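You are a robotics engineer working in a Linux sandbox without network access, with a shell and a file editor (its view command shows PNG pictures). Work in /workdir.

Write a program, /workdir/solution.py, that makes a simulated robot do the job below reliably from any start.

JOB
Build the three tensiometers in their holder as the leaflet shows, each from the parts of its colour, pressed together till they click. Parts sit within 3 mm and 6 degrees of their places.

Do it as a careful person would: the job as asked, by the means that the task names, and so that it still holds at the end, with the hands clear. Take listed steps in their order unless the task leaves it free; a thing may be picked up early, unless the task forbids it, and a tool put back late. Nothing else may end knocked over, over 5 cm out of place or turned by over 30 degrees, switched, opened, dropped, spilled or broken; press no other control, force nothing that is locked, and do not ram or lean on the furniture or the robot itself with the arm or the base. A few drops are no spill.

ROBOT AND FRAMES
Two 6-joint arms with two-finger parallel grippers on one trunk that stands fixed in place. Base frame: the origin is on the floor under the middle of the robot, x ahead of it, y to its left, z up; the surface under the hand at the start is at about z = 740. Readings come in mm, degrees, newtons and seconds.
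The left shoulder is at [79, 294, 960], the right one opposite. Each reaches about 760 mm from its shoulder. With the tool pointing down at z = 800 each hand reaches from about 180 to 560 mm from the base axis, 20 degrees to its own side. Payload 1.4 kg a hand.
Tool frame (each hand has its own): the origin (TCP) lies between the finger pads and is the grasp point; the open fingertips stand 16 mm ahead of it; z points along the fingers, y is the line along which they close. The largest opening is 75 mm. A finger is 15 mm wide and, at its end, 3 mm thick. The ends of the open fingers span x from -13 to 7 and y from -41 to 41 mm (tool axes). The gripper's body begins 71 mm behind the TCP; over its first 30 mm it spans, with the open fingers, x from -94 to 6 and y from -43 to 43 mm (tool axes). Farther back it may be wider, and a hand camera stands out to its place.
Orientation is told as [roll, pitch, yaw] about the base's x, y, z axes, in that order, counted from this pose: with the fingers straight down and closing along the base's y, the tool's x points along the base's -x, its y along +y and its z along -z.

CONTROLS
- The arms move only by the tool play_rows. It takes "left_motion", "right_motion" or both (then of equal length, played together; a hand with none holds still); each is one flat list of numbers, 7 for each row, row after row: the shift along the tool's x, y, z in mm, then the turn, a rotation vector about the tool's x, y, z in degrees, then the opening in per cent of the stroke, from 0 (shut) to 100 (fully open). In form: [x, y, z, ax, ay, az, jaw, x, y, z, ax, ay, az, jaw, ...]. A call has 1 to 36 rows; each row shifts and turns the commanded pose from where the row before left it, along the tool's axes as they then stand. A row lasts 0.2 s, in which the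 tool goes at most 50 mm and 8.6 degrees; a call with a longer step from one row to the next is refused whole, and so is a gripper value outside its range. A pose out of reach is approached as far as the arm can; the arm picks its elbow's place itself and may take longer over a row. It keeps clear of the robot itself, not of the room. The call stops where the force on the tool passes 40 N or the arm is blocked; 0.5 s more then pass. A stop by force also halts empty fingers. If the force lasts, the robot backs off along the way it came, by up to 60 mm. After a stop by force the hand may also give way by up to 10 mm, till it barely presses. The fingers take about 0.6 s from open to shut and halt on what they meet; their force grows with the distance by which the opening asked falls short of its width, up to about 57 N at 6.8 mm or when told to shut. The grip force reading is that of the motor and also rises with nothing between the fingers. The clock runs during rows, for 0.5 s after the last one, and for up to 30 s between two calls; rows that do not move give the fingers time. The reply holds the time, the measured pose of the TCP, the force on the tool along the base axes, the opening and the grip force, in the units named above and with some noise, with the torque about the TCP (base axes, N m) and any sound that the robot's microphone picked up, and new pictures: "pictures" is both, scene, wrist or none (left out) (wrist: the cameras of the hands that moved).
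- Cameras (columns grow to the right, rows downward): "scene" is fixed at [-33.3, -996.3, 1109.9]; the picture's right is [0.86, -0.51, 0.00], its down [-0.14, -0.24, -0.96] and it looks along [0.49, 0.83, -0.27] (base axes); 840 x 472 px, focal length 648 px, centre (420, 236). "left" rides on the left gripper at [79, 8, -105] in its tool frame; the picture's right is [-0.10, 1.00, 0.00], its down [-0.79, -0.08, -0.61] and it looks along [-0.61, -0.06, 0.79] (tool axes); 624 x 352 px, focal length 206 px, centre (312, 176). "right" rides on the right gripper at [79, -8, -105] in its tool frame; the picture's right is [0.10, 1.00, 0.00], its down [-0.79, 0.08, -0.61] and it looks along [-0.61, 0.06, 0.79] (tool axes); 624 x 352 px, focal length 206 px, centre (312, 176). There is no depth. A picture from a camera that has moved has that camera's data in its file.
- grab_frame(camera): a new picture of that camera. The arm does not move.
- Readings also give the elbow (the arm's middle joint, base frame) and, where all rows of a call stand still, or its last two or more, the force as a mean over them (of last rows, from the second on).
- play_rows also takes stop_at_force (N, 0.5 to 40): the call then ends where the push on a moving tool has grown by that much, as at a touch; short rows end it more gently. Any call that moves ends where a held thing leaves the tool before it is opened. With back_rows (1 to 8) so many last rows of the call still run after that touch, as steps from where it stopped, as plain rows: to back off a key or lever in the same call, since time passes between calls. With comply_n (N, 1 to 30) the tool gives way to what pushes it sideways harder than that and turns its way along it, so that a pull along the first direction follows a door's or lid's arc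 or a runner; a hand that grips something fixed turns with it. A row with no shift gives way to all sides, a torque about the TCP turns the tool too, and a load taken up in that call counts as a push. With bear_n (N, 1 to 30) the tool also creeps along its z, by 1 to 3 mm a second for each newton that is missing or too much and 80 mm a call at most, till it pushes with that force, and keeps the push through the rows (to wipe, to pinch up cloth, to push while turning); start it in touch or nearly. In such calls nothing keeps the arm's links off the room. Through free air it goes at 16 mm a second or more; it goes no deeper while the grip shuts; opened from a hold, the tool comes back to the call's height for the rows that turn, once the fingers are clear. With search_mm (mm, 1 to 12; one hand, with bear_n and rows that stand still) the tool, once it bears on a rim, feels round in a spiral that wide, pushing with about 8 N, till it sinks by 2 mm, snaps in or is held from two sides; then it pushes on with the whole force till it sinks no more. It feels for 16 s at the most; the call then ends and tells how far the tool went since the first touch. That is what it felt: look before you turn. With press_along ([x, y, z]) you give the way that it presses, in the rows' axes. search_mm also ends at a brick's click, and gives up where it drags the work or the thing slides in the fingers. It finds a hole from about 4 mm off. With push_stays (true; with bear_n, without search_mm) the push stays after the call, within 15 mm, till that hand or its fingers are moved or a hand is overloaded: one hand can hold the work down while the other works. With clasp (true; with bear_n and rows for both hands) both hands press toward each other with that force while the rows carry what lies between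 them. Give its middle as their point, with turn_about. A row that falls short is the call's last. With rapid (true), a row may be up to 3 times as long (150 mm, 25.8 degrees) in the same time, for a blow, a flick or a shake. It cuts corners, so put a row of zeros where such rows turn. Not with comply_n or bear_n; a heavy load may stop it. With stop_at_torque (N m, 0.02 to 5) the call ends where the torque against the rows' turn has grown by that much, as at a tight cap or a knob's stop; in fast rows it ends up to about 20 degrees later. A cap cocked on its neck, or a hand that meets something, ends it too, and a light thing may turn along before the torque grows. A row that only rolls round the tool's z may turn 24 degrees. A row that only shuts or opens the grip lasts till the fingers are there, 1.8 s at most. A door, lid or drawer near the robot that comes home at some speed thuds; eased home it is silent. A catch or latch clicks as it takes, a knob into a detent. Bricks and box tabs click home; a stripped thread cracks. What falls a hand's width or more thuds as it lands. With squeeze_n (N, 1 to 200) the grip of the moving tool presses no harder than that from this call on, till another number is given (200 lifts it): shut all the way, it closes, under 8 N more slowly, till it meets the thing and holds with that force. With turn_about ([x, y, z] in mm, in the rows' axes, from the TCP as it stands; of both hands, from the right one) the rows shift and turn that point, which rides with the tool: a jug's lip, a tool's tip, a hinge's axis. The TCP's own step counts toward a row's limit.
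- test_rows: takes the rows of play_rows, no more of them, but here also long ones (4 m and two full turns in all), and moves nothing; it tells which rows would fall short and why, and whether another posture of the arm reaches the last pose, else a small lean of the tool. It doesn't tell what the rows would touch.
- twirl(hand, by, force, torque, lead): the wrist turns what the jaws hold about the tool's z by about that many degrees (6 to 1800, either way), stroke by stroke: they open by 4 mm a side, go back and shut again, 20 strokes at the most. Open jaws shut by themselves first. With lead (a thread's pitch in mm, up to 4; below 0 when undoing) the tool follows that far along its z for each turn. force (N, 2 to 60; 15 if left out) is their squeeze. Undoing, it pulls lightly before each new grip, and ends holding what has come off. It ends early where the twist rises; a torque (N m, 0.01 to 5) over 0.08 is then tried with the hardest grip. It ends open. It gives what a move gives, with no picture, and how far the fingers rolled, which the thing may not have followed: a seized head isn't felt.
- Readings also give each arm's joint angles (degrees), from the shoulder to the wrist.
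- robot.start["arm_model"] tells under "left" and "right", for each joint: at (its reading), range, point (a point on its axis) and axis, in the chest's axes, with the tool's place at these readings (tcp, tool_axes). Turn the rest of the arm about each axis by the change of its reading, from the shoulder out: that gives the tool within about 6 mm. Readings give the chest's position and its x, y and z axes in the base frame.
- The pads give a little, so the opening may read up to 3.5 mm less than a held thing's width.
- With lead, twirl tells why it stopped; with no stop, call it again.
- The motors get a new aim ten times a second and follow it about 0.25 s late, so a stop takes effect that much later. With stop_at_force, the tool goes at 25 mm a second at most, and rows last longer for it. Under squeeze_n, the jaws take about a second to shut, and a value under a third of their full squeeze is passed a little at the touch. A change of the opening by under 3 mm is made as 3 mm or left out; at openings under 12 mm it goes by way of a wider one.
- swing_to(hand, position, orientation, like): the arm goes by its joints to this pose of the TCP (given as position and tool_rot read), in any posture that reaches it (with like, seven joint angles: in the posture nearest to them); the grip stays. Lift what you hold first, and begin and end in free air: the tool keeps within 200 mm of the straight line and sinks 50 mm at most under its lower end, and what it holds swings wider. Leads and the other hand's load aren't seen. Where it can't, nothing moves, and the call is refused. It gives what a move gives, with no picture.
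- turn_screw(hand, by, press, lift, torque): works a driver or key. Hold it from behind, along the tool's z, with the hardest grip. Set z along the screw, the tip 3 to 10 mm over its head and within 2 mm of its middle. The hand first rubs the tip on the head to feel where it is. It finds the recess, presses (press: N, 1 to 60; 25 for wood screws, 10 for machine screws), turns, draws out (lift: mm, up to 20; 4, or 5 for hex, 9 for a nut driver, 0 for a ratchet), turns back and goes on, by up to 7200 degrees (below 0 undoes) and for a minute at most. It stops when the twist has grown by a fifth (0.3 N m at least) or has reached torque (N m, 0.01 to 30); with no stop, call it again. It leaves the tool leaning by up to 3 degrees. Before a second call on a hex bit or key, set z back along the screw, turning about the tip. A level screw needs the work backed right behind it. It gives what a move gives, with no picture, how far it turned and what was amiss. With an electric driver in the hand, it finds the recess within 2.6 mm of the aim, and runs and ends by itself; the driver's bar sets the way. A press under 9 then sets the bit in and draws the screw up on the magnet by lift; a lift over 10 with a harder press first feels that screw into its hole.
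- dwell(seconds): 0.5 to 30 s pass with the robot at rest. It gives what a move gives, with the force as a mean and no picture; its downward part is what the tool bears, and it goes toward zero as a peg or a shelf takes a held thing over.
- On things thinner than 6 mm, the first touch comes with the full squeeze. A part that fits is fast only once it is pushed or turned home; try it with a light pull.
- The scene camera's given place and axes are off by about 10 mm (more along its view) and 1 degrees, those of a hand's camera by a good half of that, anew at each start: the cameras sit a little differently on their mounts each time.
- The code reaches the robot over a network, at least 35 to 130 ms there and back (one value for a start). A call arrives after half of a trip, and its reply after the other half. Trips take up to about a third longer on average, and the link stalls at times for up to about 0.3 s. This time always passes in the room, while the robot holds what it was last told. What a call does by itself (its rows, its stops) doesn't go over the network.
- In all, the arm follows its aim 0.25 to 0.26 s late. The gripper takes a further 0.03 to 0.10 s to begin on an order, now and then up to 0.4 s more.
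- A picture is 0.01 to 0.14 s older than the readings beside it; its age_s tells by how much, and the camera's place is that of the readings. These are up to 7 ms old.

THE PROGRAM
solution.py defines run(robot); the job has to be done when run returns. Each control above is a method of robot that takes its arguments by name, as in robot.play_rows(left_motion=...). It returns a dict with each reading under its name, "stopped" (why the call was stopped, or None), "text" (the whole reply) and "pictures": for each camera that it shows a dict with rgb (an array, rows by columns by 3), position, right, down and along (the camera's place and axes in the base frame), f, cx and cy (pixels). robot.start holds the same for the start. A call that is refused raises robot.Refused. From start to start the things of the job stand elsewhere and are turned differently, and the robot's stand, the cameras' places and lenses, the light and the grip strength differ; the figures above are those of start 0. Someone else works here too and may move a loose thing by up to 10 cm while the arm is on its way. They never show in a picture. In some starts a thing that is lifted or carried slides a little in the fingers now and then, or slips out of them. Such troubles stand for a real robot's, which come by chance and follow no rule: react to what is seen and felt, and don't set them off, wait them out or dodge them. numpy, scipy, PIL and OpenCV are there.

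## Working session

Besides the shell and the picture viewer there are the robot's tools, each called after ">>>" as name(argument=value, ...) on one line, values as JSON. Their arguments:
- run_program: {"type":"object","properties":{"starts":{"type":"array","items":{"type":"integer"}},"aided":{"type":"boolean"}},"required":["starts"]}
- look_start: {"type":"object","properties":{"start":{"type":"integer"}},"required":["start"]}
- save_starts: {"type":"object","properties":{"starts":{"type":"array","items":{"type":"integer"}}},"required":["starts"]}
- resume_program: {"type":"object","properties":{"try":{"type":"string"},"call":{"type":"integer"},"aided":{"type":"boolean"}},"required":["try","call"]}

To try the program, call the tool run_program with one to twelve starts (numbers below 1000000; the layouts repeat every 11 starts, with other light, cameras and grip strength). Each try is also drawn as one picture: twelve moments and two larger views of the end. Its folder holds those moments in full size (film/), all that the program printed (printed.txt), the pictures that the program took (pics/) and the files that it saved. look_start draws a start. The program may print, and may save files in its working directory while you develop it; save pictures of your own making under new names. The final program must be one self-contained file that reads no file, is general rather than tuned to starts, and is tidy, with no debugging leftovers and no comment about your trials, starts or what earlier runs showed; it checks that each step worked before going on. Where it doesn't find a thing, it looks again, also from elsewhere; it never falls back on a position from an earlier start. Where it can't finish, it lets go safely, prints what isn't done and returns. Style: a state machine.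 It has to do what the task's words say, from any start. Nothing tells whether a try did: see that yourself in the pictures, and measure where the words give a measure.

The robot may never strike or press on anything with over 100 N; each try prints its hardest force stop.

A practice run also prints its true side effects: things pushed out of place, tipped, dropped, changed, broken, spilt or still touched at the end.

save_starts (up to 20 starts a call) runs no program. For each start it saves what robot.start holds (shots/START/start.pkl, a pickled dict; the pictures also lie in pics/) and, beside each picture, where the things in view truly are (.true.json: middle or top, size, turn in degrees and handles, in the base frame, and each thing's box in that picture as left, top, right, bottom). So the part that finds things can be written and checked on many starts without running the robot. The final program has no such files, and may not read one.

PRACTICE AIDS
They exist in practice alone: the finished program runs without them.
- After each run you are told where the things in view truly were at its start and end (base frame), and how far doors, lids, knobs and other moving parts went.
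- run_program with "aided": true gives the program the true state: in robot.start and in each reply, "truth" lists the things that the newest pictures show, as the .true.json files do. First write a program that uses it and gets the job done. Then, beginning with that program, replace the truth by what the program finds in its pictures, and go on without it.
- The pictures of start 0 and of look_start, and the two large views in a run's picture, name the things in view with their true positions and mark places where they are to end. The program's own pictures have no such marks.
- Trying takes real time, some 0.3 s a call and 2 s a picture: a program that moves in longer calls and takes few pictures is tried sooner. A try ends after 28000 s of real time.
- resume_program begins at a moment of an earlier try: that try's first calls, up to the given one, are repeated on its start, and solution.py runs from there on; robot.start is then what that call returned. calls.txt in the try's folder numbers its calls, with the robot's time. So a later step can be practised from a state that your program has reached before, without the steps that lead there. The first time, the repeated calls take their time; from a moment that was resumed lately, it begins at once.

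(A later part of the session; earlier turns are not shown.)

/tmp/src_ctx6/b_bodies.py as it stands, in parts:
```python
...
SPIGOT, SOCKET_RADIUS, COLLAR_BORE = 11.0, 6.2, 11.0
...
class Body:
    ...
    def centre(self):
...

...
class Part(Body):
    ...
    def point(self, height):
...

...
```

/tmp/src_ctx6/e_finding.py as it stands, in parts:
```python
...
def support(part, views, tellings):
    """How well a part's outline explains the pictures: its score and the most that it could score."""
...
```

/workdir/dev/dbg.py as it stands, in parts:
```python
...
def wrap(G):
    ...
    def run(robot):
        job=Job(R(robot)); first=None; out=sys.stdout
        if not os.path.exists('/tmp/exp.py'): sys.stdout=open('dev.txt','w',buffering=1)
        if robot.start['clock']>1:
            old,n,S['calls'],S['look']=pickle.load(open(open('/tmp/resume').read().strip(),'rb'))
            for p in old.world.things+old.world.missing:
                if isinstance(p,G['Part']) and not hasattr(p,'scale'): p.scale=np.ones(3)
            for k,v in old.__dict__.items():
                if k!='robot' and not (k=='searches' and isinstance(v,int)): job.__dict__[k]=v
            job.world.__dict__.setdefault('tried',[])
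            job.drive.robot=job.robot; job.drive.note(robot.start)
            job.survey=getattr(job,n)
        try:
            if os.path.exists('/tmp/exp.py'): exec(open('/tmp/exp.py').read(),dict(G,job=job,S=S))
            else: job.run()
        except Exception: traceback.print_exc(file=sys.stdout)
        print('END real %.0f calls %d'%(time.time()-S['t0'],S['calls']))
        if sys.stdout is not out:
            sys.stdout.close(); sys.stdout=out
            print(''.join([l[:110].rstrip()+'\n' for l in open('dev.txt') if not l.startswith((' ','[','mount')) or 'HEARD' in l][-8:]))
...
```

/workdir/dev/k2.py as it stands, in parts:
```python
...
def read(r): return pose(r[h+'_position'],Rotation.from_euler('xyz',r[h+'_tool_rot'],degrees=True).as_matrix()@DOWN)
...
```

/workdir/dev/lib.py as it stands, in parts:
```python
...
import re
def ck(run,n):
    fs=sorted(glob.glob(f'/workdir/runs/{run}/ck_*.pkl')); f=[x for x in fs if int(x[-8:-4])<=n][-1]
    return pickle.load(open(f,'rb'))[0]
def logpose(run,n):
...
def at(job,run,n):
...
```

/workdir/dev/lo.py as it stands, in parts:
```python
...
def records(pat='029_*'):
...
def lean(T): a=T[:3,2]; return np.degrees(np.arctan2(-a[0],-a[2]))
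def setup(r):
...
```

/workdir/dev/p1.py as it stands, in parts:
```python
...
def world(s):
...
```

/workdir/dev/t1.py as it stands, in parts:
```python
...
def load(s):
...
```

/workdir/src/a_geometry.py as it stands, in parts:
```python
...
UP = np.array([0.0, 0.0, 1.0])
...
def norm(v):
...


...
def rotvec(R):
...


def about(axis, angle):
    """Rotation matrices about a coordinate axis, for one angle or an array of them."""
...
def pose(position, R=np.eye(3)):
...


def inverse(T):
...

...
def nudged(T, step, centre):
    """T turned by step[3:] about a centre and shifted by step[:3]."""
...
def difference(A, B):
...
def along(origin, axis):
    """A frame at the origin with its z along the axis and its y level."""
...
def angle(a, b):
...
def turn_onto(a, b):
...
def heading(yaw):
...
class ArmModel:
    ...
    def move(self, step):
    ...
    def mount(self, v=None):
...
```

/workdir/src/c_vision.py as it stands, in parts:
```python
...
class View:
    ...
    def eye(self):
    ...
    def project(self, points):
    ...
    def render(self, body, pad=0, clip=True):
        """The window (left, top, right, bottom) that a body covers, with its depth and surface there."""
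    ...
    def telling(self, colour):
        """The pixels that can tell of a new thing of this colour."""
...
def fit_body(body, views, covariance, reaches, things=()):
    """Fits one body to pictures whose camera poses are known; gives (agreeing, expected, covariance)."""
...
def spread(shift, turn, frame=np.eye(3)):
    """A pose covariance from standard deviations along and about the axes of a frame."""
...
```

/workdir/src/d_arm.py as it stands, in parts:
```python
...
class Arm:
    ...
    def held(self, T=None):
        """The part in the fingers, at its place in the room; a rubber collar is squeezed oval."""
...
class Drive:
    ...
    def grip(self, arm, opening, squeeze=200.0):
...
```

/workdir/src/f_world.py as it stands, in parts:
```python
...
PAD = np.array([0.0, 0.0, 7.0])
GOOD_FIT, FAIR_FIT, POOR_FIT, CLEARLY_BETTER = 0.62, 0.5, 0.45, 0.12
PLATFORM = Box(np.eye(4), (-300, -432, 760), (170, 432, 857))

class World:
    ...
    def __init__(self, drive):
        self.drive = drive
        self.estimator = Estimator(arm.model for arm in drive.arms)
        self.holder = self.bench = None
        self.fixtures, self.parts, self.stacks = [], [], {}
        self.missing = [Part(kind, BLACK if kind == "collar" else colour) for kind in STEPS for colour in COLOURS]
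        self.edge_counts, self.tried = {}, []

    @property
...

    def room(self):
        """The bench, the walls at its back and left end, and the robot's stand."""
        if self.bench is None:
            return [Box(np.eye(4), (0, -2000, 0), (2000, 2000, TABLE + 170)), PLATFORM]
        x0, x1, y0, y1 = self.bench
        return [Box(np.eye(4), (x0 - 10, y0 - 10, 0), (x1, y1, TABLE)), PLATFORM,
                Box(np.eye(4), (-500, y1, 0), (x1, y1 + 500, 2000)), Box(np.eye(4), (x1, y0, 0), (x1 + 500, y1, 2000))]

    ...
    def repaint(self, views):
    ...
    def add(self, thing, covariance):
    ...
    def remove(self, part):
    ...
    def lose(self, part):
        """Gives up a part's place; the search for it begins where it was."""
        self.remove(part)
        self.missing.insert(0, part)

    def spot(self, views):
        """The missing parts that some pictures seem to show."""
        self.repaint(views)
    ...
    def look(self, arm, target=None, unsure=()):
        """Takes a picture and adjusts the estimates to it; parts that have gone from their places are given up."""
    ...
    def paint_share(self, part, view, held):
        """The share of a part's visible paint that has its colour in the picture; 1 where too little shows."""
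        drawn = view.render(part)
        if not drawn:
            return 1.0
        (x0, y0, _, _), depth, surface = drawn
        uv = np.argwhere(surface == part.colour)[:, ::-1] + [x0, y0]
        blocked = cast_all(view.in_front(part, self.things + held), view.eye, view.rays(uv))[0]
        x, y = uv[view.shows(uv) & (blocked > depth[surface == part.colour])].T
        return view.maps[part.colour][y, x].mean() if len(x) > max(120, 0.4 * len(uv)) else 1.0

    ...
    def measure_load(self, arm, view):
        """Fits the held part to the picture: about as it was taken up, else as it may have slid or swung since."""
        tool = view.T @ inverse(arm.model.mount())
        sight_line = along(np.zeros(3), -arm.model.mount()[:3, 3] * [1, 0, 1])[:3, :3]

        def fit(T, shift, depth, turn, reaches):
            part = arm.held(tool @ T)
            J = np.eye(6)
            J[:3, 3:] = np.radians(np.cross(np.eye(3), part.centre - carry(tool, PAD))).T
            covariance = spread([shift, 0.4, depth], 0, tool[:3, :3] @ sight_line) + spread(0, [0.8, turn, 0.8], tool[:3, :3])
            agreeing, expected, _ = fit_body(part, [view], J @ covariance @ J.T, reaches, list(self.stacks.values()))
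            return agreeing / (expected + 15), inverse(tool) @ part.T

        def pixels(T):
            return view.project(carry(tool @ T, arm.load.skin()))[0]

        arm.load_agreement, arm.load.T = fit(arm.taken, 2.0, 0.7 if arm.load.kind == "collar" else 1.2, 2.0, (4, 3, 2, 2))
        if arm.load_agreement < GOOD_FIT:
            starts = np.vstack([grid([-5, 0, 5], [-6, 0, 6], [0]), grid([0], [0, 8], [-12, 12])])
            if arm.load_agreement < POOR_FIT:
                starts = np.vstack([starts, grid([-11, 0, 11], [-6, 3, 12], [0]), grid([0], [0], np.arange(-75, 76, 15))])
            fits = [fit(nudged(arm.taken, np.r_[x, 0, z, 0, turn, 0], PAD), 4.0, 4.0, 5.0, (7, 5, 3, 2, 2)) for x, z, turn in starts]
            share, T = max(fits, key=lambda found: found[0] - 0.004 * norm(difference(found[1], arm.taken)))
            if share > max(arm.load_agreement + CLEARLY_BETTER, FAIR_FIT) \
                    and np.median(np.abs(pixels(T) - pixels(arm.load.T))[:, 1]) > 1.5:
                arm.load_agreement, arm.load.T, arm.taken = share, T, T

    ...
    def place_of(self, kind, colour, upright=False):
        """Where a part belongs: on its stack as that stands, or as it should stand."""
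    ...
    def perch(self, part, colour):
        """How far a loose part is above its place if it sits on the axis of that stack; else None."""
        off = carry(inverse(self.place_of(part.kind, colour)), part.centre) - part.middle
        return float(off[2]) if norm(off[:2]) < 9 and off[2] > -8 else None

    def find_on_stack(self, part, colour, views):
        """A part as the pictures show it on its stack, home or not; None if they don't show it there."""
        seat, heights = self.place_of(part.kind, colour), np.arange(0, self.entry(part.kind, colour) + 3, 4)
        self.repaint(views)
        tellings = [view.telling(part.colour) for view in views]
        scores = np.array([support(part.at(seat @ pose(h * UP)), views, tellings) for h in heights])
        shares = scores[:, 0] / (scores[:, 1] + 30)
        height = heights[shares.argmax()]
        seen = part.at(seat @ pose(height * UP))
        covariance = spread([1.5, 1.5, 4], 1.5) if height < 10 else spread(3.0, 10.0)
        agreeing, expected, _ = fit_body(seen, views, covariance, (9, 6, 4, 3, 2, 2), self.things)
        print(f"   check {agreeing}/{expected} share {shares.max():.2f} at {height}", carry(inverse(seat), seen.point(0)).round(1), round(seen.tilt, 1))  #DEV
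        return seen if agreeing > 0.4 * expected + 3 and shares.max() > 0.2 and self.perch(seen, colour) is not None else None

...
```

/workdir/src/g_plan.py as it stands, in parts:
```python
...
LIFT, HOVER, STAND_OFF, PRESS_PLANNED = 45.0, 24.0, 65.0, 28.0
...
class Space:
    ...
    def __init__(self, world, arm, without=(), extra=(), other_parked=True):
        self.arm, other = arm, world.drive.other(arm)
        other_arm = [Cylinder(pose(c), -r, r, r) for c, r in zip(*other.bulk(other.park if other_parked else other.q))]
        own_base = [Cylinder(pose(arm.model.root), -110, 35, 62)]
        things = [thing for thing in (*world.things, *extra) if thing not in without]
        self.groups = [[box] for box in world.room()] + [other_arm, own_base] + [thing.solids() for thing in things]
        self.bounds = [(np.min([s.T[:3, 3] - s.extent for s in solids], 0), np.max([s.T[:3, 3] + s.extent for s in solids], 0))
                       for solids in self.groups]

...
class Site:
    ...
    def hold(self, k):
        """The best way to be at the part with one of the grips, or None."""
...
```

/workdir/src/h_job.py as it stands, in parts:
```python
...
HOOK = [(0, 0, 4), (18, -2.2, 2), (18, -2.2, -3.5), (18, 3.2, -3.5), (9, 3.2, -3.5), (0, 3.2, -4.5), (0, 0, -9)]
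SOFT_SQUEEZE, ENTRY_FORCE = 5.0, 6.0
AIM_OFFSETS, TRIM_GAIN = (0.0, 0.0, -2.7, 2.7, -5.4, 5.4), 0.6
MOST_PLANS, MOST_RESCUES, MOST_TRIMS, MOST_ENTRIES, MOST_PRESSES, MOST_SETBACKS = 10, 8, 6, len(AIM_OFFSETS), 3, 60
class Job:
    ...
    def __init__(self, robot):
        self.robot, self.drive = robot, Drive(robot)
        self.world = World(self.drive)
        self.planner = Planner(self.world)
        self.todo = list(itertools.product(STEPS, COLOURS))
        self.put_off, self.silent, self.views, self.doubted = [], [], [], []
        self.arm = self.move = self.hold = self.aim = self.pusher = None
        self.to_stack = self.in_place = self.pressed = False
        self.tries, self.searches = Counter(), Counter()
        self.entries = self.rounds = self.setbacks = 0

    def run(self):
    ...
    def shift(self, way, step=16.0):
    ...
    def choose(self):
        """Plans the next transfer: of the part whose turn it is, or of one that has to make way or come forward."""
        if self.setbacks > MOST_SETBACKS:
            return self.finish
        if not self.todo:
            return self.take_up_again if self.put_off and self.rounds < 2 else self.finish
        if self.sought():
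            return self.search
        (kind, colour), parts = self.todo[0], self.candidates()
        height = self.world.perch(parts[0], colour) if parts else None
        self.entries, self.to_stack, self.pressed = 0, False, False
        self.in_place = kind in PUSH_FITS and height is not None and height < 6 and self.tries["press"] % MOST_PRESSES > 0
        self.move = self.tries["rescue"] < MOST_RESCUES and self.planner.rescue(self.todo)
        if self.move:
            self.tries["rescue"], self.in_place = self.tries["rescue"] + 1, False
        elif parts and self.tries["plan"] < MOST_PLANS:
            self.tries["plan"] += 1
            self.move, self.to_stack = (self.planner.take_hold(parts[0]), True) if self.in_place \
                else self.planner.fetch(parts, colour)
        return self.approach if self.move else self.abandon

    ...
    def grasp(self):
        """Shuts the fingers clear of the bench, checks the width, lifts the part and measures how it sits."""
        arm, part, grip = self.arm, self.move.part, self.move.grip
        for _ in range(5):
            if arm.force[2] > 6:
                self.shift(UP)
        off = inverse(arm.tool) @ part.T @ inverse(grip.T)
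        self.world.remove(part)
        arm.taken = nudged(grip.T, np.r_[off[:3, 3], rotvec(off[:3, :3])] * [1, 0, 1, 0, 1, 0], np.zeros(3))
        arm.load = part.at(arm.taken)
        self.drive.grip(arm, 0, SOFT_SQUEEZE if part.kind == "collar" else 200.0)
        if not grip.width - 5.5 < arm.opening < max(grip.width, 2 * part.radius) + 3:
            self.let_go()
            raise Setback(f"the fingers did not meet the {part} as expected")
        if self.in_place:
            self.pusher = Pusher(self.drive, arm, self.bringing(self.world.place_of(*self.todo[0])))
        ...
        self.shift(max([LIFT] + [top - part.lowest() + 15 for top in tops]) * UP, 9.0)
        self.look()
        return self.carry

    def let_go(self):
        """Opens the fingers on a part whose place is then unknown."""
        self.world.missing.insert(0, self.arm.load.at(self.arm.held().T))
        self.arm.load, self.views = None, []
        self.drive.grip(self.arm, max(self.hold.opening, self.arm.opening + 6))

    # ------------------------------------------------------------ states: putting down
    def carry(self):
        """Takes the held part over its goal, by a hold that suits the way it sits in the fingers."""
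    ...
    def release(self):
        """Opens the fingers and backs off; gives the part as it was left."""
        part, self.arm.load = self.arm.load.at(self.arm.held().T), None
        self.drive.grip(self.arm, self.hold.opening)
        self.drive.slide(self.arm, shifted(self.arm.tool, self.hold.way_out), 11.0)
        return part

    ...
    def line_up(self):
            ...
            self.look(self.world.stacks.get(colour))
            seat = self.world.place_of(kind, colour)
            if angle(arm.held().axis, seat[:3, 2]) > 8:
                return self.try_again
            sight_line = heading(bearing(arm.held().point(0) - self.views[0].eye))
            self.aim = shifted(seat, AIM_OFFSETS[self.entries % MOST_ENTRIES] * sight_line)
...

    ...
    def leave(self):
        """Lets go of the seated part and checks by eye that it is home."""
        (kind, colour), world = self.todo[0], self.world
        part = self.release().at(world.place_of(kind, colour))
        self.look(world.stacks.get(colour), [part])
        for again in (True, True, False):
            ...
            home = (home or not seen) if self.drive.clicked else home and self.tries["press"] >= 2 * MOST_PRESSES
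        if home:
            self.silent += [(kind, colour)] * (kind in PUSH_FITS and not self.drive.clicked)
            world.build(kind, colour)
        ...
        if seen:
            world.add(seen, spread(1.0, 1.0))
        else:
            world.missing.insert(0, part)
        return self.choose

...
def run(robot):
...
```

```bash
cd /workdir; cat > dev/l5.py <<'E'
exec(open('/workdir/dev/lo.py').read())
# collars: narrow against wide fit
for pat in ('032_*','036_*'):
  for s in records(pat):
    if s[0]['kind']!='collar': continue
    out=''
    for r in s[:3]:
        arm,v,tool,st=setup(r); SL=along(np.zeros(3), -arm.model.mount()[:3, 3] * [1, 0, 1])[:3, :3]
        row=[]
        for depth,turn,re_ in ((0.7,2,(4,3,2,2)),(4,4,(6,4,3,2,2))):
            b=arm.held(tool@r['first'])
            a,e,_=fit_body(b,[v],spread([2 if depth<1 else 4,.4,depth],0,tool[:3,:3]@SL)+spread(0,[.8,turn,.8],tool[:3,:3]),re_,st)
            d=SL.T@(carry(inverse(tool),b.centre)-arm.load.centre)
            row.append((a/(e+15),d[0],d[2]))
        out+=' | %.2f %4.1f %4.1f > %.2f %4.1f %4.1f'%(*row[0],*row[1])
    print(r['run'][-2:],'%3d'%s[0]['n'],r['hand'][0],'%3.0f'%lean(r['first']),arm.load.centre[[0,2]],'w%.1f'%r['opening'],out)
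E
python dev/l5.py
```

```text
39  67 r  37 [-1.9 16.8] w39.6  | 0.76 -1.7 -0.6 > 0.85 -1.4 -5.9 | 0.70 -1.9 -0.4 > 0.79 -1.6 -3.6 | 0.72 -1.7 -0.4 > 0.76 -1.5 -3.4
39  73 r  38 [ 1.4 15.4] w40.9  | 0.83  0.1 -0.0 > 0.83  0.2 -0.1 | 0.79  0.1  0.0 > 0.79  0.1  0.2 | 0.78  0.0 -0.0 > 0.77  0.0  0.1
39  79 r  38 [ 3.1 13.9] w40.0  | 0.85 -0.1  0.0 > 0.85 -0.1  0.1 | 0.81 -0.2  0.1 > 0.81 -0.3  0.6 | 0.79 -0.3  0.2 > 0.79 -0.4  1.1
40   7 r  38 [ 3.2 13.4] w40.6  | 0.83  0.6  0.4 > 0.84  0.3  3.4 | 0.74  0.7  0.4 > 0.74  0.4  3.0
40  68 l  37 [-1.  16.9] w40.1  | 0.76 -0.7 -0.5 > 0.78 -0.4 -3.5 | 0.78 -0.7 -0.4 > 0.78 -0.4 -3.3 | 0.72 -0.7 -0.4 > 0.75 -0.4 -3.4
40  74 r  38 [ 3.8 13.7] w38.6  | 0.72  0.6 -0.5 > 0.73  0.8 -2.0 | 0.82  0.4  0.0 > 0.81  0.4  0.0 | 0.79  0.4 -0.0 > 0.79  0.4 -0.1
40  80 r  37 [ 1.  15.9] w40.1  | 0.75 -0.1 -0.0 > 0.75 -0.1 -0.1 | 0.71 -0.2  0.0 > 0.72 -0.2  0.1 | 0.71 -0.2  0.0 > 0.72 -0.2  0.0
41  50 l  38 [-0.4 15.9] w38.8  | 0.74 -2.1 -0.5 > 0.77 -1.7 -4.4 | 0.74 -2.1 -0.5 > 0.83 -1.7 -4.6 | 0.74 -2.0 -0.5 > 0.85 -1.6 -4.9
41  56 r  38 [ 2.5 14.8] w40.9  | 0.78  1.0 -0.1 > 0.79  1.1 -0.9 | 0.79  1.0 -0.1 > 0.80  1.0 -0.5 | 0.77  1.0 -0.1 > 0.77  1.0 -0.3
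41  62 r  30 [ 2.2 13.8] w39.4  | 0.80 -1.1 -0.2 > 0.82 -0.9 -1.2 | 0.72 -1.2 -0.0 > 0.71 -1.1 -0.7 | 0.67 -1.2 -0.1 > 0.69 -1.1 -0.3
42  44 r  30 [ 2.3 13.2] w39.4  | 0.74  0.4  0.1 > 0.72  0.4  0.5 | 0.75  0.4  0.2 > 0.70  0.3  0.9 | 0.70  0.5  0.2 > 0.67  0.4  1.3
42  50 r  30 [ 1.2 14.5] w40.4  | 0.77 -0.4 -0.0 > 0.76 -0.4 -0.2 | 0.62 -0.4 -0.2 > 0.64 -0.3 -1.3 | 0.67 -0.4 -0.2 > 0.68 -0.4 -0.9
42  60 r  30 [ 0.4 15.1] w40.6  | 0.75 -0.3 -0.1 > 0.75 -0.2 -0.6 | 0.68 -0.4  0.0 > 0.68 -0.4  0.2 | 0.69 -0.6  0.1 > 0.68 -0.7  1.2
43  74 l  53 [ 3.3 14.3] w39.4  | 0.48  1.0 -0.4 > 0.66  1.6 -7.0 | 0.62  1.1 -0.5 > 0.68  1.9 -6.5 | 0.66  1.0 -0.4 > 0.72  1.4 -4.8
43  80 r  45 [ 2.9 14.3] w39.1  | 0.79 -0.3 -0.5 > 0.82  0.0 -3.8 | 0.75 -0.4 -0.4 > 0.73 -0.2 -3.0 | 0.75 -0.5 -0.4 > 0.76 -0.2 -2.9
43  89 r  37 [-5.3 19.6] w40.0  | 0.37  0.7 -0.1 > 0.38  0.7 -1.1 | 0.48 -1.3  0.1 > 0.71 -2.2 -5.1 | 0.26  0.3  0.1 > 0.41 -1.7 -4.6
44  11 r  30 [ 1.  15.6] w39.8  | 0.69 -1.6 -0.2 > 0.69 -1.6 -0.7 | 0.70 -1.6 -0.2 > 0.72 -1.5 -0.9
44  16 r  30 [ 1.2 14.5] w40.7  | 0.73 -1.5 -0.3 > 0.73 -1.4 -1.5 | 0.72 -1.4 -0.5 > 0.78 -1.2 -2.0
44  62 r  38 [-2.5 18.7] w39.0  | 0.34  0.9 -0.0 > 0.46 -1.0  4.3 | 0.14 -0.3  0.2 > 0.47 -1.3  3.7 | 0.40 -0.9  0.2 > 0.46 -1.3  2.1
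44  68 r  38 [ 4.2 13.5] w40.3  | 0.78 -1.1 -0.2 > 0.81 -1.0 -1.0 | 0.77 -1.2 -0.1 > 0.80 -1.1 -0.5 | 0.75 -1.3 -0.2 > 0.76 -1.2 -0.9
44  74 r  52 [ 2.9 14.1] w40.6  | 0.62  0.3 -0.5 > 0.70  0.8 -6.4 | 0.59  0.3 -0.3 > 0.75  0.8 -7.1 | 0.63  0.3 -0.3 > 0.62  1.4 -7.6
45  52 l  37 [-0.5 15.8] w38.2  | 0.75 -1.5 -0.6 > 0.83 -1.1 -4.7 | 0.76 -1.5 -0.5 > 0.84 -1.1 -4.4 | 0.69 -1.7 -0.5 > 0.83 -1.2 -4.7
45  60 r  38 [-3.2 19.4] w39.9  | 0.47 -0.8  0.1 > 0.81 -2.2 -7.4 | 0.51 -2.0 -0.3 > 0.75 -2.4 -6.5 | 0.69 -2.2 -0.1 > 0.77 -2.4 -6.9
45  66 r  37 [-1.9 16.4] w39.3  | 0.66 -2.5 -0.5 > 0.81 -2.2 -5.1 | 0.77 -2.6 -0.5 > 0.80 -2.3 -4.2 | 0.74 -2.6 -0.5 > 0.83 -2.4 -4.4
45  74 r  38 [ 3.1 14.1] w39.1  | 0.74  1.0  0.0 > 0.71  0.9  0.5 | 0.79  0.9  0.0 > 0.77  0.9  0.4 | 0.81  0.8  0.1 > 0.81  0.8  0.4
46  52 r  37 [ 1.5 13.2] w39.0  | 0.85  0.1 -0.0 > 0.85  0.1 -0.4 | 0.78 -1.7  0.1 > 0.78 -1.8  0.5 | 0.80 -1.7  0.1 > 0.77 -1.8  0.7
46  58 r  30 [ 1.8 13.6] w39.3  | 0.71 -0.8  0.2 > 0.70 -1.0  1.4 | 0.68 -1.0  0.2 > 0.68 -1.1  1.2 | 0.67 -0.9  0.2 > 0.65 -1.0  1.1
46  64 r  30 [ 0.3 13.9] w39.0  | 0.70 -1.0 -0.4 > 0.75 -0.9 -1.5 | 0.57 -1.1 -0.2 > 0.59 -1.0 -1.0 | 0.65 -1.0 -0.2 > 0.66 -1.0 -0.7
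47  39 r  38 [ 3.8 14.1] w40.4  | 0.83 -0.3  0.0 > 0.84 -0.3  0.2 | 0.82 -0.4  0.1 > 0.80 -0.4  0.3 | 0.78 -0.4 -0.0 > 0.79 -0.4 -0.1
47  45 r  38 [ 1.1 15.5] w40.4  | 0.80 -0.4 -0.1 > 0.80 -0.3 -0.7 | 0.81 -0.5  0.0 > 0.81 -0.5  0.3 | 0.83 -0.5  0.0 > 0.83 -0.5  0.1
47  51 r  37 [ 3.2 13. ] w39.6  | 0.85 -0.9  0.1 > 0.84 -1.0  0.8 | 0.85 -0.9  0.3 > 0.81 -1.1  1.6 | 0.82 -0.9  0.3 > 0.81 -1.1  1.6
48  43 l  37 [-3.3 18.7] w40.3  | 0.48 -1.0  0.2 > 0.79 -2.2 -6.4 | 0.44  0.4  0.1 > 0.85 -1.9 -8.0 | 0.42 -1.1  0.2 > 0.82 -2.2 -6.8
48  49 r  38 [ 3.2 14.3] w39.1  | 0.81 -0.3  0.1 > 0.82 -0.3  0.2 | 0.83 -0.3  0.1 > 0.83 -0.3  0.4 | 0.84 -0.3  0.1 > 0.85 -0.3  0.6
48  55 r  30 [-2.8 17.1] w39.6  | 0.71 -2.7 -0.6 > 0.78 -2.5 -4.2 | 0.60 -2.6 -0.4 > 0.75 -2.8 -2.7 | 0.63 -2.6 -0.5 > 0.68 -2.6 -2.7
49  41 r  37 [ 2.3 14.6] w39.8  | 0.76 -1.5 -0.5 > 0.77 -1.4 -1.2 | 0.75 -1.5 -0.2 > 0.76 -1.5 -0.6 | 0.76 -1.6 -0.2 > 0.76 -1.5 -0.6
49  47 r  38 [ 3.3 14.2] w41.0  | 0.79  0.3  0.1 > 0.78  0.3  0.5 | 0.76  0.3  0.4 > 0.76  0.1  1.9 | 0.78  0.3  0.3 > 0.77  0.1  1.9
```

```bash
cd /workdir; show(){ f=$(ls runs/$1/dev.txt runs/$1/printed.txt 2>/dev/null | head -1); c=$(grep -B2 "^   look $2 " $f | grep grasp | sed 's/\[\([0-9]*\) .*/\1/'); echo "== $1 look $2 grasp at $c"; sed -n "$((c-2)),$((c+6))p" runs/$1/log.txt | cut -c1-125 | awk '{$2="";print}'; }; show 036_start48 43; show 036_start45 60; show 036_start48 55; show 036_start44 62; show 036_start47 39
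```

```text
== 036_start48 look 43 grasp at 237
235  left 4 [384.3, -87.9, 776.4] [-8.4, -37.2, -40.2] w 55.2 g 0.1 F [-2.2, 2.5, 1.0]
236  left 2 [384.3, -87.9, 776.4] [-8.4, -37.2, -40.2] w 55.2 g 0.1 F [-2.1, 2.1, 0.9]
237  left 5 [395.1, -96.8, 759.6] [-8.4, -37.2, -40.0] w 55.2 g 0.0 F [0.3, -1.9, 0.6]
238  left 2 [394.7, -96.9, 759.2] [-8.3, -37.1, -40.3] w 40.3 g 5.5 F [0.0, 0.3, 0.8]
239  left 6 [394.7, -96.9, 801.7] [-8.3, -36.8, -40.3] w 40.3 g 5.5 F [-0.1, 0.0, -0.7]
240  left 2 [394.7, -96.9, 801.7] [-8.3, -36.8, -40.3] w 40.3 g 5.1 F [0.1, -0.9, -1.8]
241  left 19 [507.2, -10.8, 934.1] [-8.1, -37.0, -20.7] w 40.3 g 5.3 F [-1.7, 1.7, -1.5]
242  left 2 [507.2, -10.8, 934.1] [-8.1, -37.0, -20.7] w 40.3 g 5.2 F [-1.8, 1.5, -0.5]
243  left 4 [508.0, -8.9, 913.5] [-7.4, -35.9, -20.7] w 40.3 g 5.5 F [0.0, -0.3, 1.2]
== 036_start45 look 60 grasp at 308
306  right 2 [288.7, 20.4, 786.1] [2.8, -40.2, 56.3] w 55.2 g 0.0 F [-1.6, -3.1, 1.8]
307  right 5 [292.6, 27.2, 766.2] [3.0, -39.5, 56.3] w 55.2 g 0.0 F [-1.6, -1.6, 2.2]
308  right 2 [291.4, 27.7, 766.0] [3.0, -39.6, 56.3] w 55.2 g 0.2 F [0.5, 0.3, 0.9]
309  right 2 [292.3, 27.9, 766.0] [2.5, -39.9, 56.5] w 39.9 g 3.2 F [-1.2, 0.2, 0.0]
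310  right 6 [291.8, 26.6, 809.0] [2.5, -39.8, 56.5] w 39.9 g 3.6 F [1.3, 0.5, -2.6]
311  right 2 [291.8, 26.7, 809.0] [2.5, -39.8, 56.5] w 39.9 g 3.5 F [1.5, 0.2, -2.0]
312  right 25 [509.9, -105.5, 976.3] [2.1, -39.1, 16.9] w 39.9 g 3.4 F [-2.9, -1.6, -2.2]
313  right 2 [510.0, -105.5, 976.4] [2.1, -39.1, 16.9] w 39.9 g 3.3 F [-2.0, -0.7, -1.1]
314  right 4 [510.7, -109.7, 958.2] [2.1, -39.0, 16.5] w 39.9 g 3.4 F [1.4, 0.5, 0.9]
== 036_start48 look 55 grasp at 281
279  right 4 [610.8, -96.5, 790.2] [4.5, -31.8, -20.9] w 48.5 g 0.1 F [-5.9, -2.0, 0.5]
280  right 2 [610.8, -96.5, 790.3] [4.5, -31.8, -20.9] w 48.5 g 0.1 F [-6.0, -2.5, 1.2]
281  right 5 [611.7, -96.0, 767.0] [4.8, -32.1, -21.1] w 48.5 g 0.1 F [-6.0, -1.9, 1.5]
282  right 2 [612.0, -96.2, 766.2] [4.7, -32.4, -21.1] w 39.6 g 5.7 F [0.1, 1.4, 0.2]
283  right 6 [611.2, -95.9, 809.4] [4.7, -32.4, -21.0] w 39.6 g 5.3 F [4.6, 1.7, -1.8]
284  right 2 [611.2, -95.9, 809.3] [4.7, -32.3, -21.0] w 39.6 g 5.2 F [4.0, 2.3, -1.3]
285  right 33 [505.6, -203.8, 1025.8] [1.1, -33.2, 10.8] w 39.6 g 5.6 F [2.7, 0.7, 0.4]
286  right 2 [505.6, -203.8, 1025.8] [1.1, -33.2, 10.8] w 39.6 g 5.4 F [3.1, 1.4, 0.9]
287  right 4 [505.2, -208.2, 1003.5] [1.4, -33.1, 10.9] w 39.6 g 5.2 F [-5.6, -0.7, -2.6]
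== 036_start44 look 62 grasp at 307
305  right 4 [341.3, -85.1, 772.8] [-0.2, -37.2, 42.8] w 55.3 g 0.0 F [-2.4, -1.8, 1.5]
306  right 2 [341.3, -85.0, 772.9] [-0.2, -37.3, 42.8] w 55.3 g 0.0 F [-1.3, -2.4, 0.7]
307  right 4 [351.6, -76.4, 757.3] [-0.2, -37.6, 42.9] w 55.3 g 0.0 F [-1.2, -2.6, 1.6]
308  right 2 [352.1, -75.4, 757.5] [-0.2, -37.7, 42.9] w 39.2 g 7.6 F [0.7, 0.4, 0.2]
309  right 6 [351.2, -75.3, 802.8] [-0.1, -37.6, 43.0] w 39.2 g 7.4 F [0.0, -0.5, -2.7]
310  right 2 [351.3, -75.3, 802.9] [-0.1, -37.6, 43.0] w 39.2 g 7.9 F [1.3, 0.7, -1.3]
311  right 21 [513.9, -17.5, 932.7] [-0.5, -38.3, 32.7] w 39.0 g 6.4 F [-3.8, -1.9, 0.0]
312  right 2 [513.9, -17.5, 932.7] [-0.5, -38.3, 32.7] w 39.0 g 6.7 F [-3.6, -1.5, -0.3]
313  right 4 [515.0, -19.2, 911.1] [-0.7, -36.3, 32.8] w 39.0 g 6.7 F [-7.0, -3.2, -0.5]
== 036_start47 look 39 grasp at 219
217  right 2 [312.4, 95.4, 775.9] [4.1, -37.3, 55.4] w 55.4 g 0.1 F [-0.7, -1.4, 0.0]
218  right 5 [317.5, 109.2, 759.5] [4.5, -37.7, 54.9] w 55.4 g 0.0 F [-0.6, -3.3, 0.9]
219  right 2 [318.7, 108.2, 759.0] [4.5, -37.7, 54.8] w 55.4 g 0.1 F [-0.6, -0.7, 1.6]
220  right 2 [319.1, 108.2, 759.2] [4.4, -37.8, 55.1] w 40.4 g 5.2 F [-1.5, -0.3, -0.9]
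221  right 6 [318.1, 108.1, 801.4] [4.4, -37.5, 55.2] w 40.4 g 5.7 F [1.0, 1.1, -2.0]
222  right 2 [318.2, 108.2, 801.4] [4.4, -37.5, 55.2] w 40.4 g 5.7 F [-0.1, -0.2, -1.8]
223  right 24 [508.6, -18.7, 933.7] [4.4, -37.5, 25.2] w 40.4 g 5.5 F [-1.8, -0.7, -0.6]
224  right 2 [508.6, -18.7, 933.7] [4.4, -37.5, 25.2] w 40.4 g 5.1 F [-0.9, -1.3, -1.1]
225  right 4 [511.7, -19.1, 913.4] [4.4, -37.4, 25.0] w 40.4 g 6.1 F [-0.2, 0.2, 0.7]
```

```bash
cd /workdir; cp -r src /tmp/src_ctx7; cat > /tmp/t1.py <<'E'
exec(open('/workdir/dev/lib.py').read())
G_=pose((2.2,0,13.2),about(1,217))@pose(-5.7*UP)
for s in (0,45,90,135,180):
    off=G_@pose(np.zeros(3),about(2,s))@inverse(G_); print(s,off[:3,3],rotvec(off[:3,:3]))
E
python /tmp/t1.py; sed -n 121,257p src/b_bodies.py; sed -n 75,122p src/a_geometry.py
```

```text
0 [0. 0. 0.] [0. 0. 0.]
45 [-1.4 -4.4  1.1] [-27.1   0.  -35.9]
90 [-4.9 -6.2  3.7] [-54.2   0.  -71.9]
135 [-8.4 -4.4  6.4] [ -81.2   -0.  -107.8]
180 [-9.9 -0.   7.4] [-108.3   -0.  -143.8]
class Body:
    """A rigid thing with a pose that the cameras can refine."""

    middle, scale, size = np.zeros(3), np.ones(3), 0.0

    def __init__(self, T):
        self.T = T

    @property
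    def centre(self):
        return carry(self.T, self.middle)

    @property
    def axis(self):
        return self.T[:3, 2]

    def move(self, step):
        self.T = nudged(self.T, step, self.centre)

    def cast(self, eye, rays):
        return cast_all(self.solids(), eye, rays)

    def outline(self):
        """Points whose hull holds the body."""
        return np.vstack([carry(box.T, CORNERS * box.half) for box in self.solids()])


class Part(Body):
    """One of the round parts; its frame is at the lower end, z toward the upper end."""

    def __init__(self, kind, colour, T=np.eye(4), sections=None, squash=1.0):
        super().__init__(T)
        self.kind, self.colour, self.scale = kind, colour, np.array([1.0, squash, 1.0])
        self.sections = np.array(profile(kind, colour) if sections is None else sections, float)
        self.length, self.radius = self.sections[-1, 1], self.sections[:, 2].max()
        self.middle = np.array([0.0, 0.0, self.length / 2])
        self.size = float(np.hypot(self.length / 2, self.radius))
        self.bore = {"collar": COLLAR_BORE, "cup": 0.0, "stack": 0.0}.get(kind, SOCKET_RADIUS)

    def __str__(self):
        return f"{COLOURS.get(self.colour, 'drip')} {self.kind}"

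    def serves(self, kind, colour):
        return self.kind == kind and self.colour in (colour, BLACK)

    def at(self, T):
        return Part(self.kind, self.colour, T, self.sections)

    def resting(self, place, tilt, yaw):
        """The same part with its middle over a place and its lowest point at that height."""
        part = self.at(pose([0, 0, 0], about(2, yaw) @ about(1, tilt)))
        return self.at(shifted(part.T, place - np.r_[part.centre[:2], part.lowest()]))

    @property
    def tilt(self):
        return angle(self.axis, UP)

    def outline(self):
        return carry(self.T, self.middle + CORNERS * [self.radius, self.radius, self.length / 2])

    def point(self, height):
        return self.T[:3, 3] + height * self.axis

    def lowest(self):
        """Height of the part's lowest point."""
        ends = self.T[2, 3] + self.sections[:, :2] * self.axis[2]
        return float((ends.min(1) - self.sections[:, 2] * norm(self.axis[:2])).min())

    def solids(self):
        return [Cylinder(self.T, low, high, radius) for low, high, radius, _ in self.sections]

    def skin(self):
        """Points that cover the part's surface, in its own frame."""
        return np.vstack([circle_samples(z * UP, radius, 8.0, OTHER)[0] for low, high, radius, _ in self.sections
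                          for z in np.linspace(low, high, 2 + int((high - low) / 16))])

    def cast(self, eye, rays):
        o, d = (eye - self.T[:3, 3]) @ self.T[:3, :3] / self.scale, rays @ self.T[:3, :3] / self.scale
        a = d[:, 0] ** 2 + d[:, 1] ** 2 + 1e-12
        closest = -(d[:, :2] @ o[:2]) / a
        miss = o[0] ** 2 + o[1] ** 2 - closest * closest * a
        inside = self.sections[:, 2] ** 2 - miss[:, None]
        half = np.sqrt(np.maximum(inside, 0) / a[:, None])
        dz = np.where(np.abs(d[:, 2:]) < 1e-9, 1e-9, d[:, 2:])
        low, high = (self.sections[:, 0] - o[2]) / dz, (self.sections[:, 1] - o[2]) / dz
        enter, leave = np.minimum(low, high), np.maximum(low, high)
        near = np.maximum(enter, closest[:, None] - half)
        hit = (inside > 0) & (near < np.minimum(leave, closest[:, None] + half)) & (near > 0)
        near = np.where(hit, near, np.inf)
        k = near.argmin(1)
        depth = near[np.arange(len(d)), k]
        surface = np.where(np.isfinite(depth), self.sections[k, 3], NOTHING).astype(int)
        if self.bore:
            half = np.sqrt(np.maximum(self.bore ** 2 - miss, 0) / a)
            in_bore = (depth == enter[:, 0]) & (np.abs(enter[:, 0] - closest) < half)
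            if self.kind == "collar":
                through = in_bore & (closest + half > leave[:, 0])
                depth = np.where(through, np.inf, np.where(in_bore, closest + half, depth))
                surface[through] = NOTHING
            else:
                surface[in_bore & (d[:, 2] > 0)] = OTHER
        return depth, surface

    def sides(self, eye, step, section, surface):
        """The two straight outlines of one section, seen from an eye in the part's frame."""
        (low, high, radius, _), away = section, norm(eye[:2])
        if away < 1.05 * radius:
            return []
        sides = (radius * heading(bearing(eye) + sign * np.degrees(np.arccos(radius / away))) for sign in (1, -1))
        return [line_samples(side + (low + 0.6) * UP, side + (high - 0.6) * UP, step, surface) for side in sides]

    def edges(self, eye, step):
        """Where the part's painted surface may end."""
        found = []
        for k, (low, high, radius, surface) in enumerate(self.sections):
            if surface == self.colour:
                found += self.sides(eye, step, self.sections[k], self.colour)
            for z, other in ((low, k - 1), (high, k + 1)):
                if surface == self.colour or (0 <= other < len(self.sections) and self.sections[other, 2] > radius):
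                    found.append(circle_samples(z * UP, radius, step, self.colour))
                if self.kind == "collar":
                    found.append(circle_samples(z * UP, self.bore, step, self.colour))
        return found


class Shape(Part):
    """A part that is known by all of its edges, not by its paint, which shows badly in the shade of the hand."""

    def edges(self, eye, step):
        radii = np.r_[self.bore, self.sections[:, 2], self.bore * (self.kind == "collar")]
        found = [side for section in self.sections for side in self.sides(eye, step, section, ANY)]
        for z, below, above in zip(np.r_[0, self.sections[:, 1]], radii, radii[1:]):
            rims = (below, above) if abs(below - above) > 2 else (max(below, above),)
            found += [circle_samples(z * UP, radius, step, ANY) for radius in rims if radius]
        return found


def shifted(T, shift):
    return pose(T[..., :3, 3] + shift, T[..., :3, :3])


def nudged(T, step, centre):
    """T turned by step[3:] about a centre and shifted by step[:3]."""
    R = rotation(step[3:])
    return pose(centre + R @ (T[:3, 3] - centre) + step[:3], R @ T[:3, :3])


def difference(A, B):
    return np.concatenate([A[..., :3, 3] - B[..., :3, 3],
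                           rotvec(A[..., :3, :3] @ np.swapaxes(B[..., :3, :3], -1, -2))], -1)


def along(origin, axis):
    """A frame at the origin with its z along the axis and its y level."""
    z = unit(axis)
    y = unit(np.cross(UP, z)) if abs(z[2]) < 0.999 else unit(np.cross(z, [1.0, 0.0, 0.0]))
    return pose(origin, np.c_[np.cross(y, z), y, z])


def angle(a, b):
    return float(np.degrees(np.arctan2(norm(np.cross(a, b)), np.dot(a, b))))


def turn_onto(a, b):
    return unit(np.cross(a, b)) * angle(a, b)


def heading(yaw):
    return np.array([np.cos(np.radians(yaw)), np.sin(np.radians(yaw)), 0.0])


def bearing(v):
    return float(np.degrees(np.arctan2(v[1], v[0])))


def tool_pose(position, yaw, tilt):
    """The tool pointing down, leant forward by tilt and then turned by yaw."""
    return pose(position, about(2, yaw) @ about(1, -np.asarray(tilt, float)) @ DOWN)


def grid(*axes):
    return np.stack(np.meshgrid(*axes, indexing="ij"), -1).reshape(-1, len(axes)).astype(float)


def between(A, B, step, turn):
```

```bash
cd /workdir; python - <<'E'
import re
def sub(f,a,b,n=1):
    s=open('src/'+f).read(); assert s.count(a)>=1,(f,a); open('src/'+f,'w').write(s.replace(a,b) if n==0 else s.replace(a,b,n))
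# world
sub('f_world.py','''PLATFORM = ''','''ASKEW = [(25, 2, 4), (50, 7, 3), (80, 11, 3)]
PLATFORM = ''')
sub('f_world.py','''        self.edge_counts, self.tried = {}, []
''','''        self.edge_counts, self.tried, self.given_up = {}, [], []
''')
sub('f_world.py','''    def room(self):
''','''    @property
    def obstacles(self):
        """A part that was given up may still be where it was, till it is found again."""
        return self.things + [part for part in self.given_up if part in self.missing]

    def room(self):
''')
sub('f_world.py','''        self.missing.insert(0, part)

    def spot''','''        self.missing.insert(0, part)
        self.given_up.append(part)

    def spot''')
sub('f_world.py','''        drawn = view.render(part)
        if not drawn:
''','''        drawn = view.render(part)
        if not drawn or (np.abs(view.project(part.centre)[0] - view.c) > view.c - 8).any():
''')
sub('f_world.py','''        def fit(T, shift, depth, turn, reaches):
            part = arm.held(tool @ T)
            J = np.eye(6)
            J[:3, 3:] = np.radians(np.cross(np.eye(3), part.centre - carry(tool, PAD))).T
''','''        taken = arm.load.at(arm.taken)
        pinch = taken.point(np.clip((PAD - taken.point(0)) @ taken.axis, 5.5, taken.length - 5.5))

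        def fit(T, shift, depth, turn, reaches):
            part = arm.held(tool @ T)
            J = np.eye(6)
            J[:3, 3:] = np.radians(np.cross(np.eye(3), part.centre - carry(tool, pinch))).T
''')
sub('f_world.py','''[:3, :3]

        taken =''','''[:3, :3]
        taken =''')
sub('f_world.py','''np.r_[x, 0, z, 0, turn, 0], PAD), 4.0, 4.0, 5.0, (7, 5, 3, 2, 2)) for x, z, turn in starts]
            share, T = max(fits, key=lambda found: found[0] - 0.004 * norm(difference(found[1], arm.taken)))
            if share > max(arm.load_agreement + CLEARLY_BETTER, FAIR_FIT) \\
                    and np.median(np.abs(pixels(T) - pixels(arm.load.T))[:, 1]) > 1.5:
''','''np.r_[x, 0, z, 0, turn, 0], pinch), 4.0, 4.0, 5.0, (7, 5, 3, 2, 2)) for x, z, turn in starts]
            share, T = max(fits, key=lambda found: found[0] - 0.004 * min(norm(difference(found[1], arm.taken)), 25))
            if share > max(arm.load_agreement + CLEARLY_BETTER, FAIR_FIT) \\
                    and np.median(np.abs(pixels(T) - pixels(arm.load.T))[:, 1]) > 1.5:
''')
sub('f_world.py','''norm(off[:2]) < 9 and''','''norm(off[:2]) < 16 and''')
sub('f_world.py','''        """A part as the pictures show it on its stack, home or not; None if they don't show it there."""
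        seat, heights = self.place_of(part.kind, colour), np.arange(0, self.entry(part.kind, colour) + 3, 4)
        self.repaint(views)
        tellings = [view.telling(part.colour) for view in views]
        scores = np.array([support(part.at(seat @ pose(h * UP)), views, tellings) for h in heights])
        shares = scores[:, 0] / (scores[:, 1] + 30)
        height = heights[shares.argmax()]
        seen = part.at(seat @ pose(height * UP))
        covariance''','''        """A part as the pictures show it on its stack, home, perched or askew; None if they don't show it there."""
        seat, entry = self.place_of(part.kind, colour), self.entry(part.kind, colour)
        guesses = [pose(height * UP) for height in np.arange(0, entry + 3, 4)]
        if part.kind == "collar":
            guesses += [pose(x * heading(yaw) + (entry - SPIGOT + z) * UP, about(2, yaw) @ about(1, tilt)) @ pose(-part.middle)
                        for tilt, x, z in ASKEW for yaw in range(0, 360, 30)]
        self.repaint(views)
        tellings = [view.telling(part.colour) for view in views]
        scores = np.array([support(part.at(seat @ guess), views, tellings) for guess in guesses])
        shares = scores[:, 0] / (scores[:, 1] + 30)
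        seen, height = part.at(seat @ guesses[shares.argmax()]), guesses[shares.argmax()][2, 3]
        covariance''')
sub('f_world.py','at {height}"','at {height:.0f}"')
sub('g_plan.py','(*world.things, *extra)','(*world.obstacles, *extra)')
# job
sub('h_job.py','''self.aim = self.pusher = None''','''self.aim = self.pusher = self.placed = None''')
sub('h_job.py','''        self.entries, self.to_stack, self.pressed = 0, False, False
''','''        self.entries, self.to_stack, self.pressed, self.drive.clicked = 0, False, False, False
''')
sub('h_job.py','''        off = inverse(arm.tool) @ part.T @ inverse(grip.T)
        self.world.remove(part)
        arm.taken = nudged(grip.T, np.r_[off[:3, 3], rotvec(off[:3, :3])] * [1, 0, 1, 0, 1, 0], np.zeros(3))
''','''        planned, actual = part.at(grip.T), part.at(inverse(arm.tool) @ part.T)
        off = np.r_[actual.centre - planned.centre, turn_onto(planned.axis, actual.axis)]
        self.world.remove(part)
        arm.taken = nudged(grip.T, off * [1, 0, 1, 0, 1, 0], planned.centre)
''')
sub('h_job.py','''            self.let_go()
            raise Setback''','''            self.world.lose(self.let_go())
            raise Setback''')
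sub('h_job.py','''        """Opens the fingers on a part whose place is then unknown."""
        self.world.missing.insert(0, self.arm.load.at(self.arm.held().T))
        self.arm.load, self.views = None, []
        self.drive.grip(self.arm, max(self.hold.opening, self.arm.opening + 6))
''','''        """Opens the fingers; gives the part as it was held."""
        part, self.arm.load, self.views = self.arm.load.at(self.arm.held().T), None, []
        self.drive.grip(self.arm, max(self.hold.opening, self.arm.opening + 6))
        return part
''')
sub('h_job.py','''        part, self.arm.load = self.arm.load.at(self.arm.held().T), None
        self.drive.grip(self.arm, self.hold.opening)
''','''        part = self.let_go()
''')
sub('h_job.py','''        self.let_go()
        self.shift(STAND_OFF * UP)''','''        self.world.lose(self.let_go())
        self.shift(STAND_OFF * UP)''')
sub('h_job.py','''            seat = self.world.place_of(kind, colour)
            if angle(''','''            seat = self.world.place_of(kind, colour)
            if self.entries and arm.load_agreement < UNKNOWN_HOLD:
                return self.put_back
            if angle(''')
sub('h_job.py','SOFT_SQUEEZE, ENTRY_FORCE = 5.0, 6.0','SOFT_SQUEEZE, ENTRY_FORCE, UNKNOWN_HOLD = 5.0, 6.0, 0.3')
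sub('h_job.py','''        """Lets go of the seated part and checks by eye that it is home."""
        (kind, colour), world = self.todo[0], self.world
        part = self.release().at(world.place_of(kind, colour))
        self.look(''','''        """Lets go of the seated part."""
        self.expect_home(self.release())
        return self.verify

    def expect_home(self, part):
        self.placed = part.at(self.world.place_of(*self.todo[0]))
        self.world.lose(self.placed)

    def verify(self):
        """Checks by eye, if need be from further sides, that the part is home."""
        (kind, colour), world, part = self.todo[0], self.world, self.placed
        self.look(''')
sub('h_job.py','''        if home:
            self.silent''','''        self.placed = None
        if home or seen:
            world.missing.remove(part)
        if home:
            self.silent''')
sub('h_job.py','''            world.add(seen, spread(1.0, 1.0))
        else:
            world.missing.insert(0, part)
        return''','''            world.add(seen, spread(1.0, 1.0))
        return''')
sub('h_job.py','''            self.let_go()
        if arm.load and self.pressed:''','''            part = self.let_go()
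            if self.to_stack and norm((part.centre - self.move.goal.part.centre)[:2]) < 50:
                self.expect_home(part)
            else:
                self.world.lose(part)
        if arm.load and self.pressed:''')
sub('h_job.py','''        self.look()
        if not arm.load:
            return self.choose
''','''        if self.placed and self.setbacks <= MOST_SETBACKS:
            return self.verify
        self.look()
        if not arm.load:
            return self.choose
''')
E
sed -i "s/job.world.__dict__.setdefault('tried',\[\])/job.world.__dict__.setdefault('given_up',[])/" dev/dbg.py
sed -i "s/    return pickle.load(open(f,'rb'))\[0\]/    j=pickle.load(open(f,'rb'))[0]; j.world.__dict__.setdefault('given_up',[]); return j/" dev/lib.py
python build.py dev; ls runs/036_start48/pics | sed -n '1,3p'; ls runs/036_start48/pics | wc -l; ls runs/036_start48/ck_* | tail -40 | head -12
```

```text
2466 lines
000_left.json
000_left.png
000_right.json
762
runs/036_start48/ck_0032.pkl
runs/036_start48/ck_0037.pkl
runs/036_start48/ck_0042.pkl
runs/036_start48/ck_0072.pkl
runs/036_start48/ck_0101.pkl
runs/036_start48/ck_0132.pkl
runs/036_start48/ck_0163.pkl
runs/036_start48/ck_0198.pkl
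runs/036_start48/ck_0231.pkl
runs/036_start48/ck_0253.pkl
runs/036_start48/ck_0276.pkl
runs/036_start48/ck_0338.pkl
```

```bash
cd /workdir; cat > /tmp/exp.py <<'E'
import sys
sys.stdout=open('dev.txt','w',buffering=1)
part=job.world.missing.pop(0); job.expect_home(part); job.survey=job.verify; job.run()
E
echo /workdir/runs/036_start48/ck_0338.pkl > /tmp/resume; echo 420 > /tmp/stop
```

```text
(no output)
```

>>> resume_program(try="036_start48", call=338)

```text
start 48: the program ran to its end; ended at 904 s after 84 calls; force stops 0; side effects: tm tube1 is still touched; picture: runs/037_start48/film.png
truly, at the start (base frame, mm): ceramic cup middle [308.0, 229.0, 778.0], turned 3.0 degrees; drip collar middle [403.0, -103.0, 746.0], turned -21.0 degrees; ceramic cup middle [498.0, 54.0, 790.0], turned 87.0 degrees; drip collar middle [614.0, -101.0, 746.0], turned 172.0 degrees; ceramic cup middle [467.0, 349.0, 778.0], turned -99.0 degrees; drip collar middle [416.0, -37.0, 746.0], turned -7.0 degrees; shaft middle [367.0, 151.0, 751.0], turned 153.0 degrees; sight tube middle [564.0, -308.0, 753.0], turned 13.0 degrees; vacuum gauge middle [284.0, -221.0, 757.0], turned 45.0 degrees; shaft middle [499.0, 170.0, 807.0], turned -81.0 degrees; sight tube middle [564.0, -473.0, 753.0], turned -60.0 degrees; vacuum gauge middle [373.0, -430.0, 769.0], turned -179.0 degrees; shaft middle [486.0, 251.0, 827.0], turned -81.0 degrees; sight tube middle [491.0, -459.0, 753.0], turned 85.0 degrees; vacuum gauge middle [365.0, -260.0, 757.0], turned 6.0 degrees; cup rack middle [454.0, 163.0, 757.0], turned -81.0 degrees
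truly, at the end (base frame, mm): drip collar middle [515.0, -15.0, 842.0], turned -1.0 degrees; drip collar middle [515.0, -205.0, 842.0], turned -35.0 degrees; ceramic cup middle [515.0, -205.0, 790.0], turned -157.0 degrees; drip collar middle [515.0, -110.0, 842.0], turned -27.0 degrees; shaft middle [516.0, -15.0, 853.0], turned -179.0 degrees; sight tube middle [516.0, -15.0, 906.0], turned 161.0 degrees; shaft middle [515.0, -110.0, 873.0], turned -91.0 degrees; sight tube middle [516.0, -112.0, 960.0], turned 140.0 degrees; vacuum gauge middle [373.0, -430.0, 769.0], turned -179.0 degrees; shaft middle [515.0, -205.0, 893.0], turned -118.0 degrees; sight tube middle [491.0, -459.0, 753.0], turned 85.0 degrees; vacuum gauge middle [365.0, -260.0, 757.0], turned 6.0 degrees; leaflet middle [799.0, -60.0, 873.0], turned -96.0 degrees; cup rack middle [454.0, 163.0, 757.0], turned -81.0 degrees; peg board middle [390.0, -450.0, 750.0], turned -107.0 degrees
Traceback (most recent call last):
SystemError: stop
END real 614 calls 422
```

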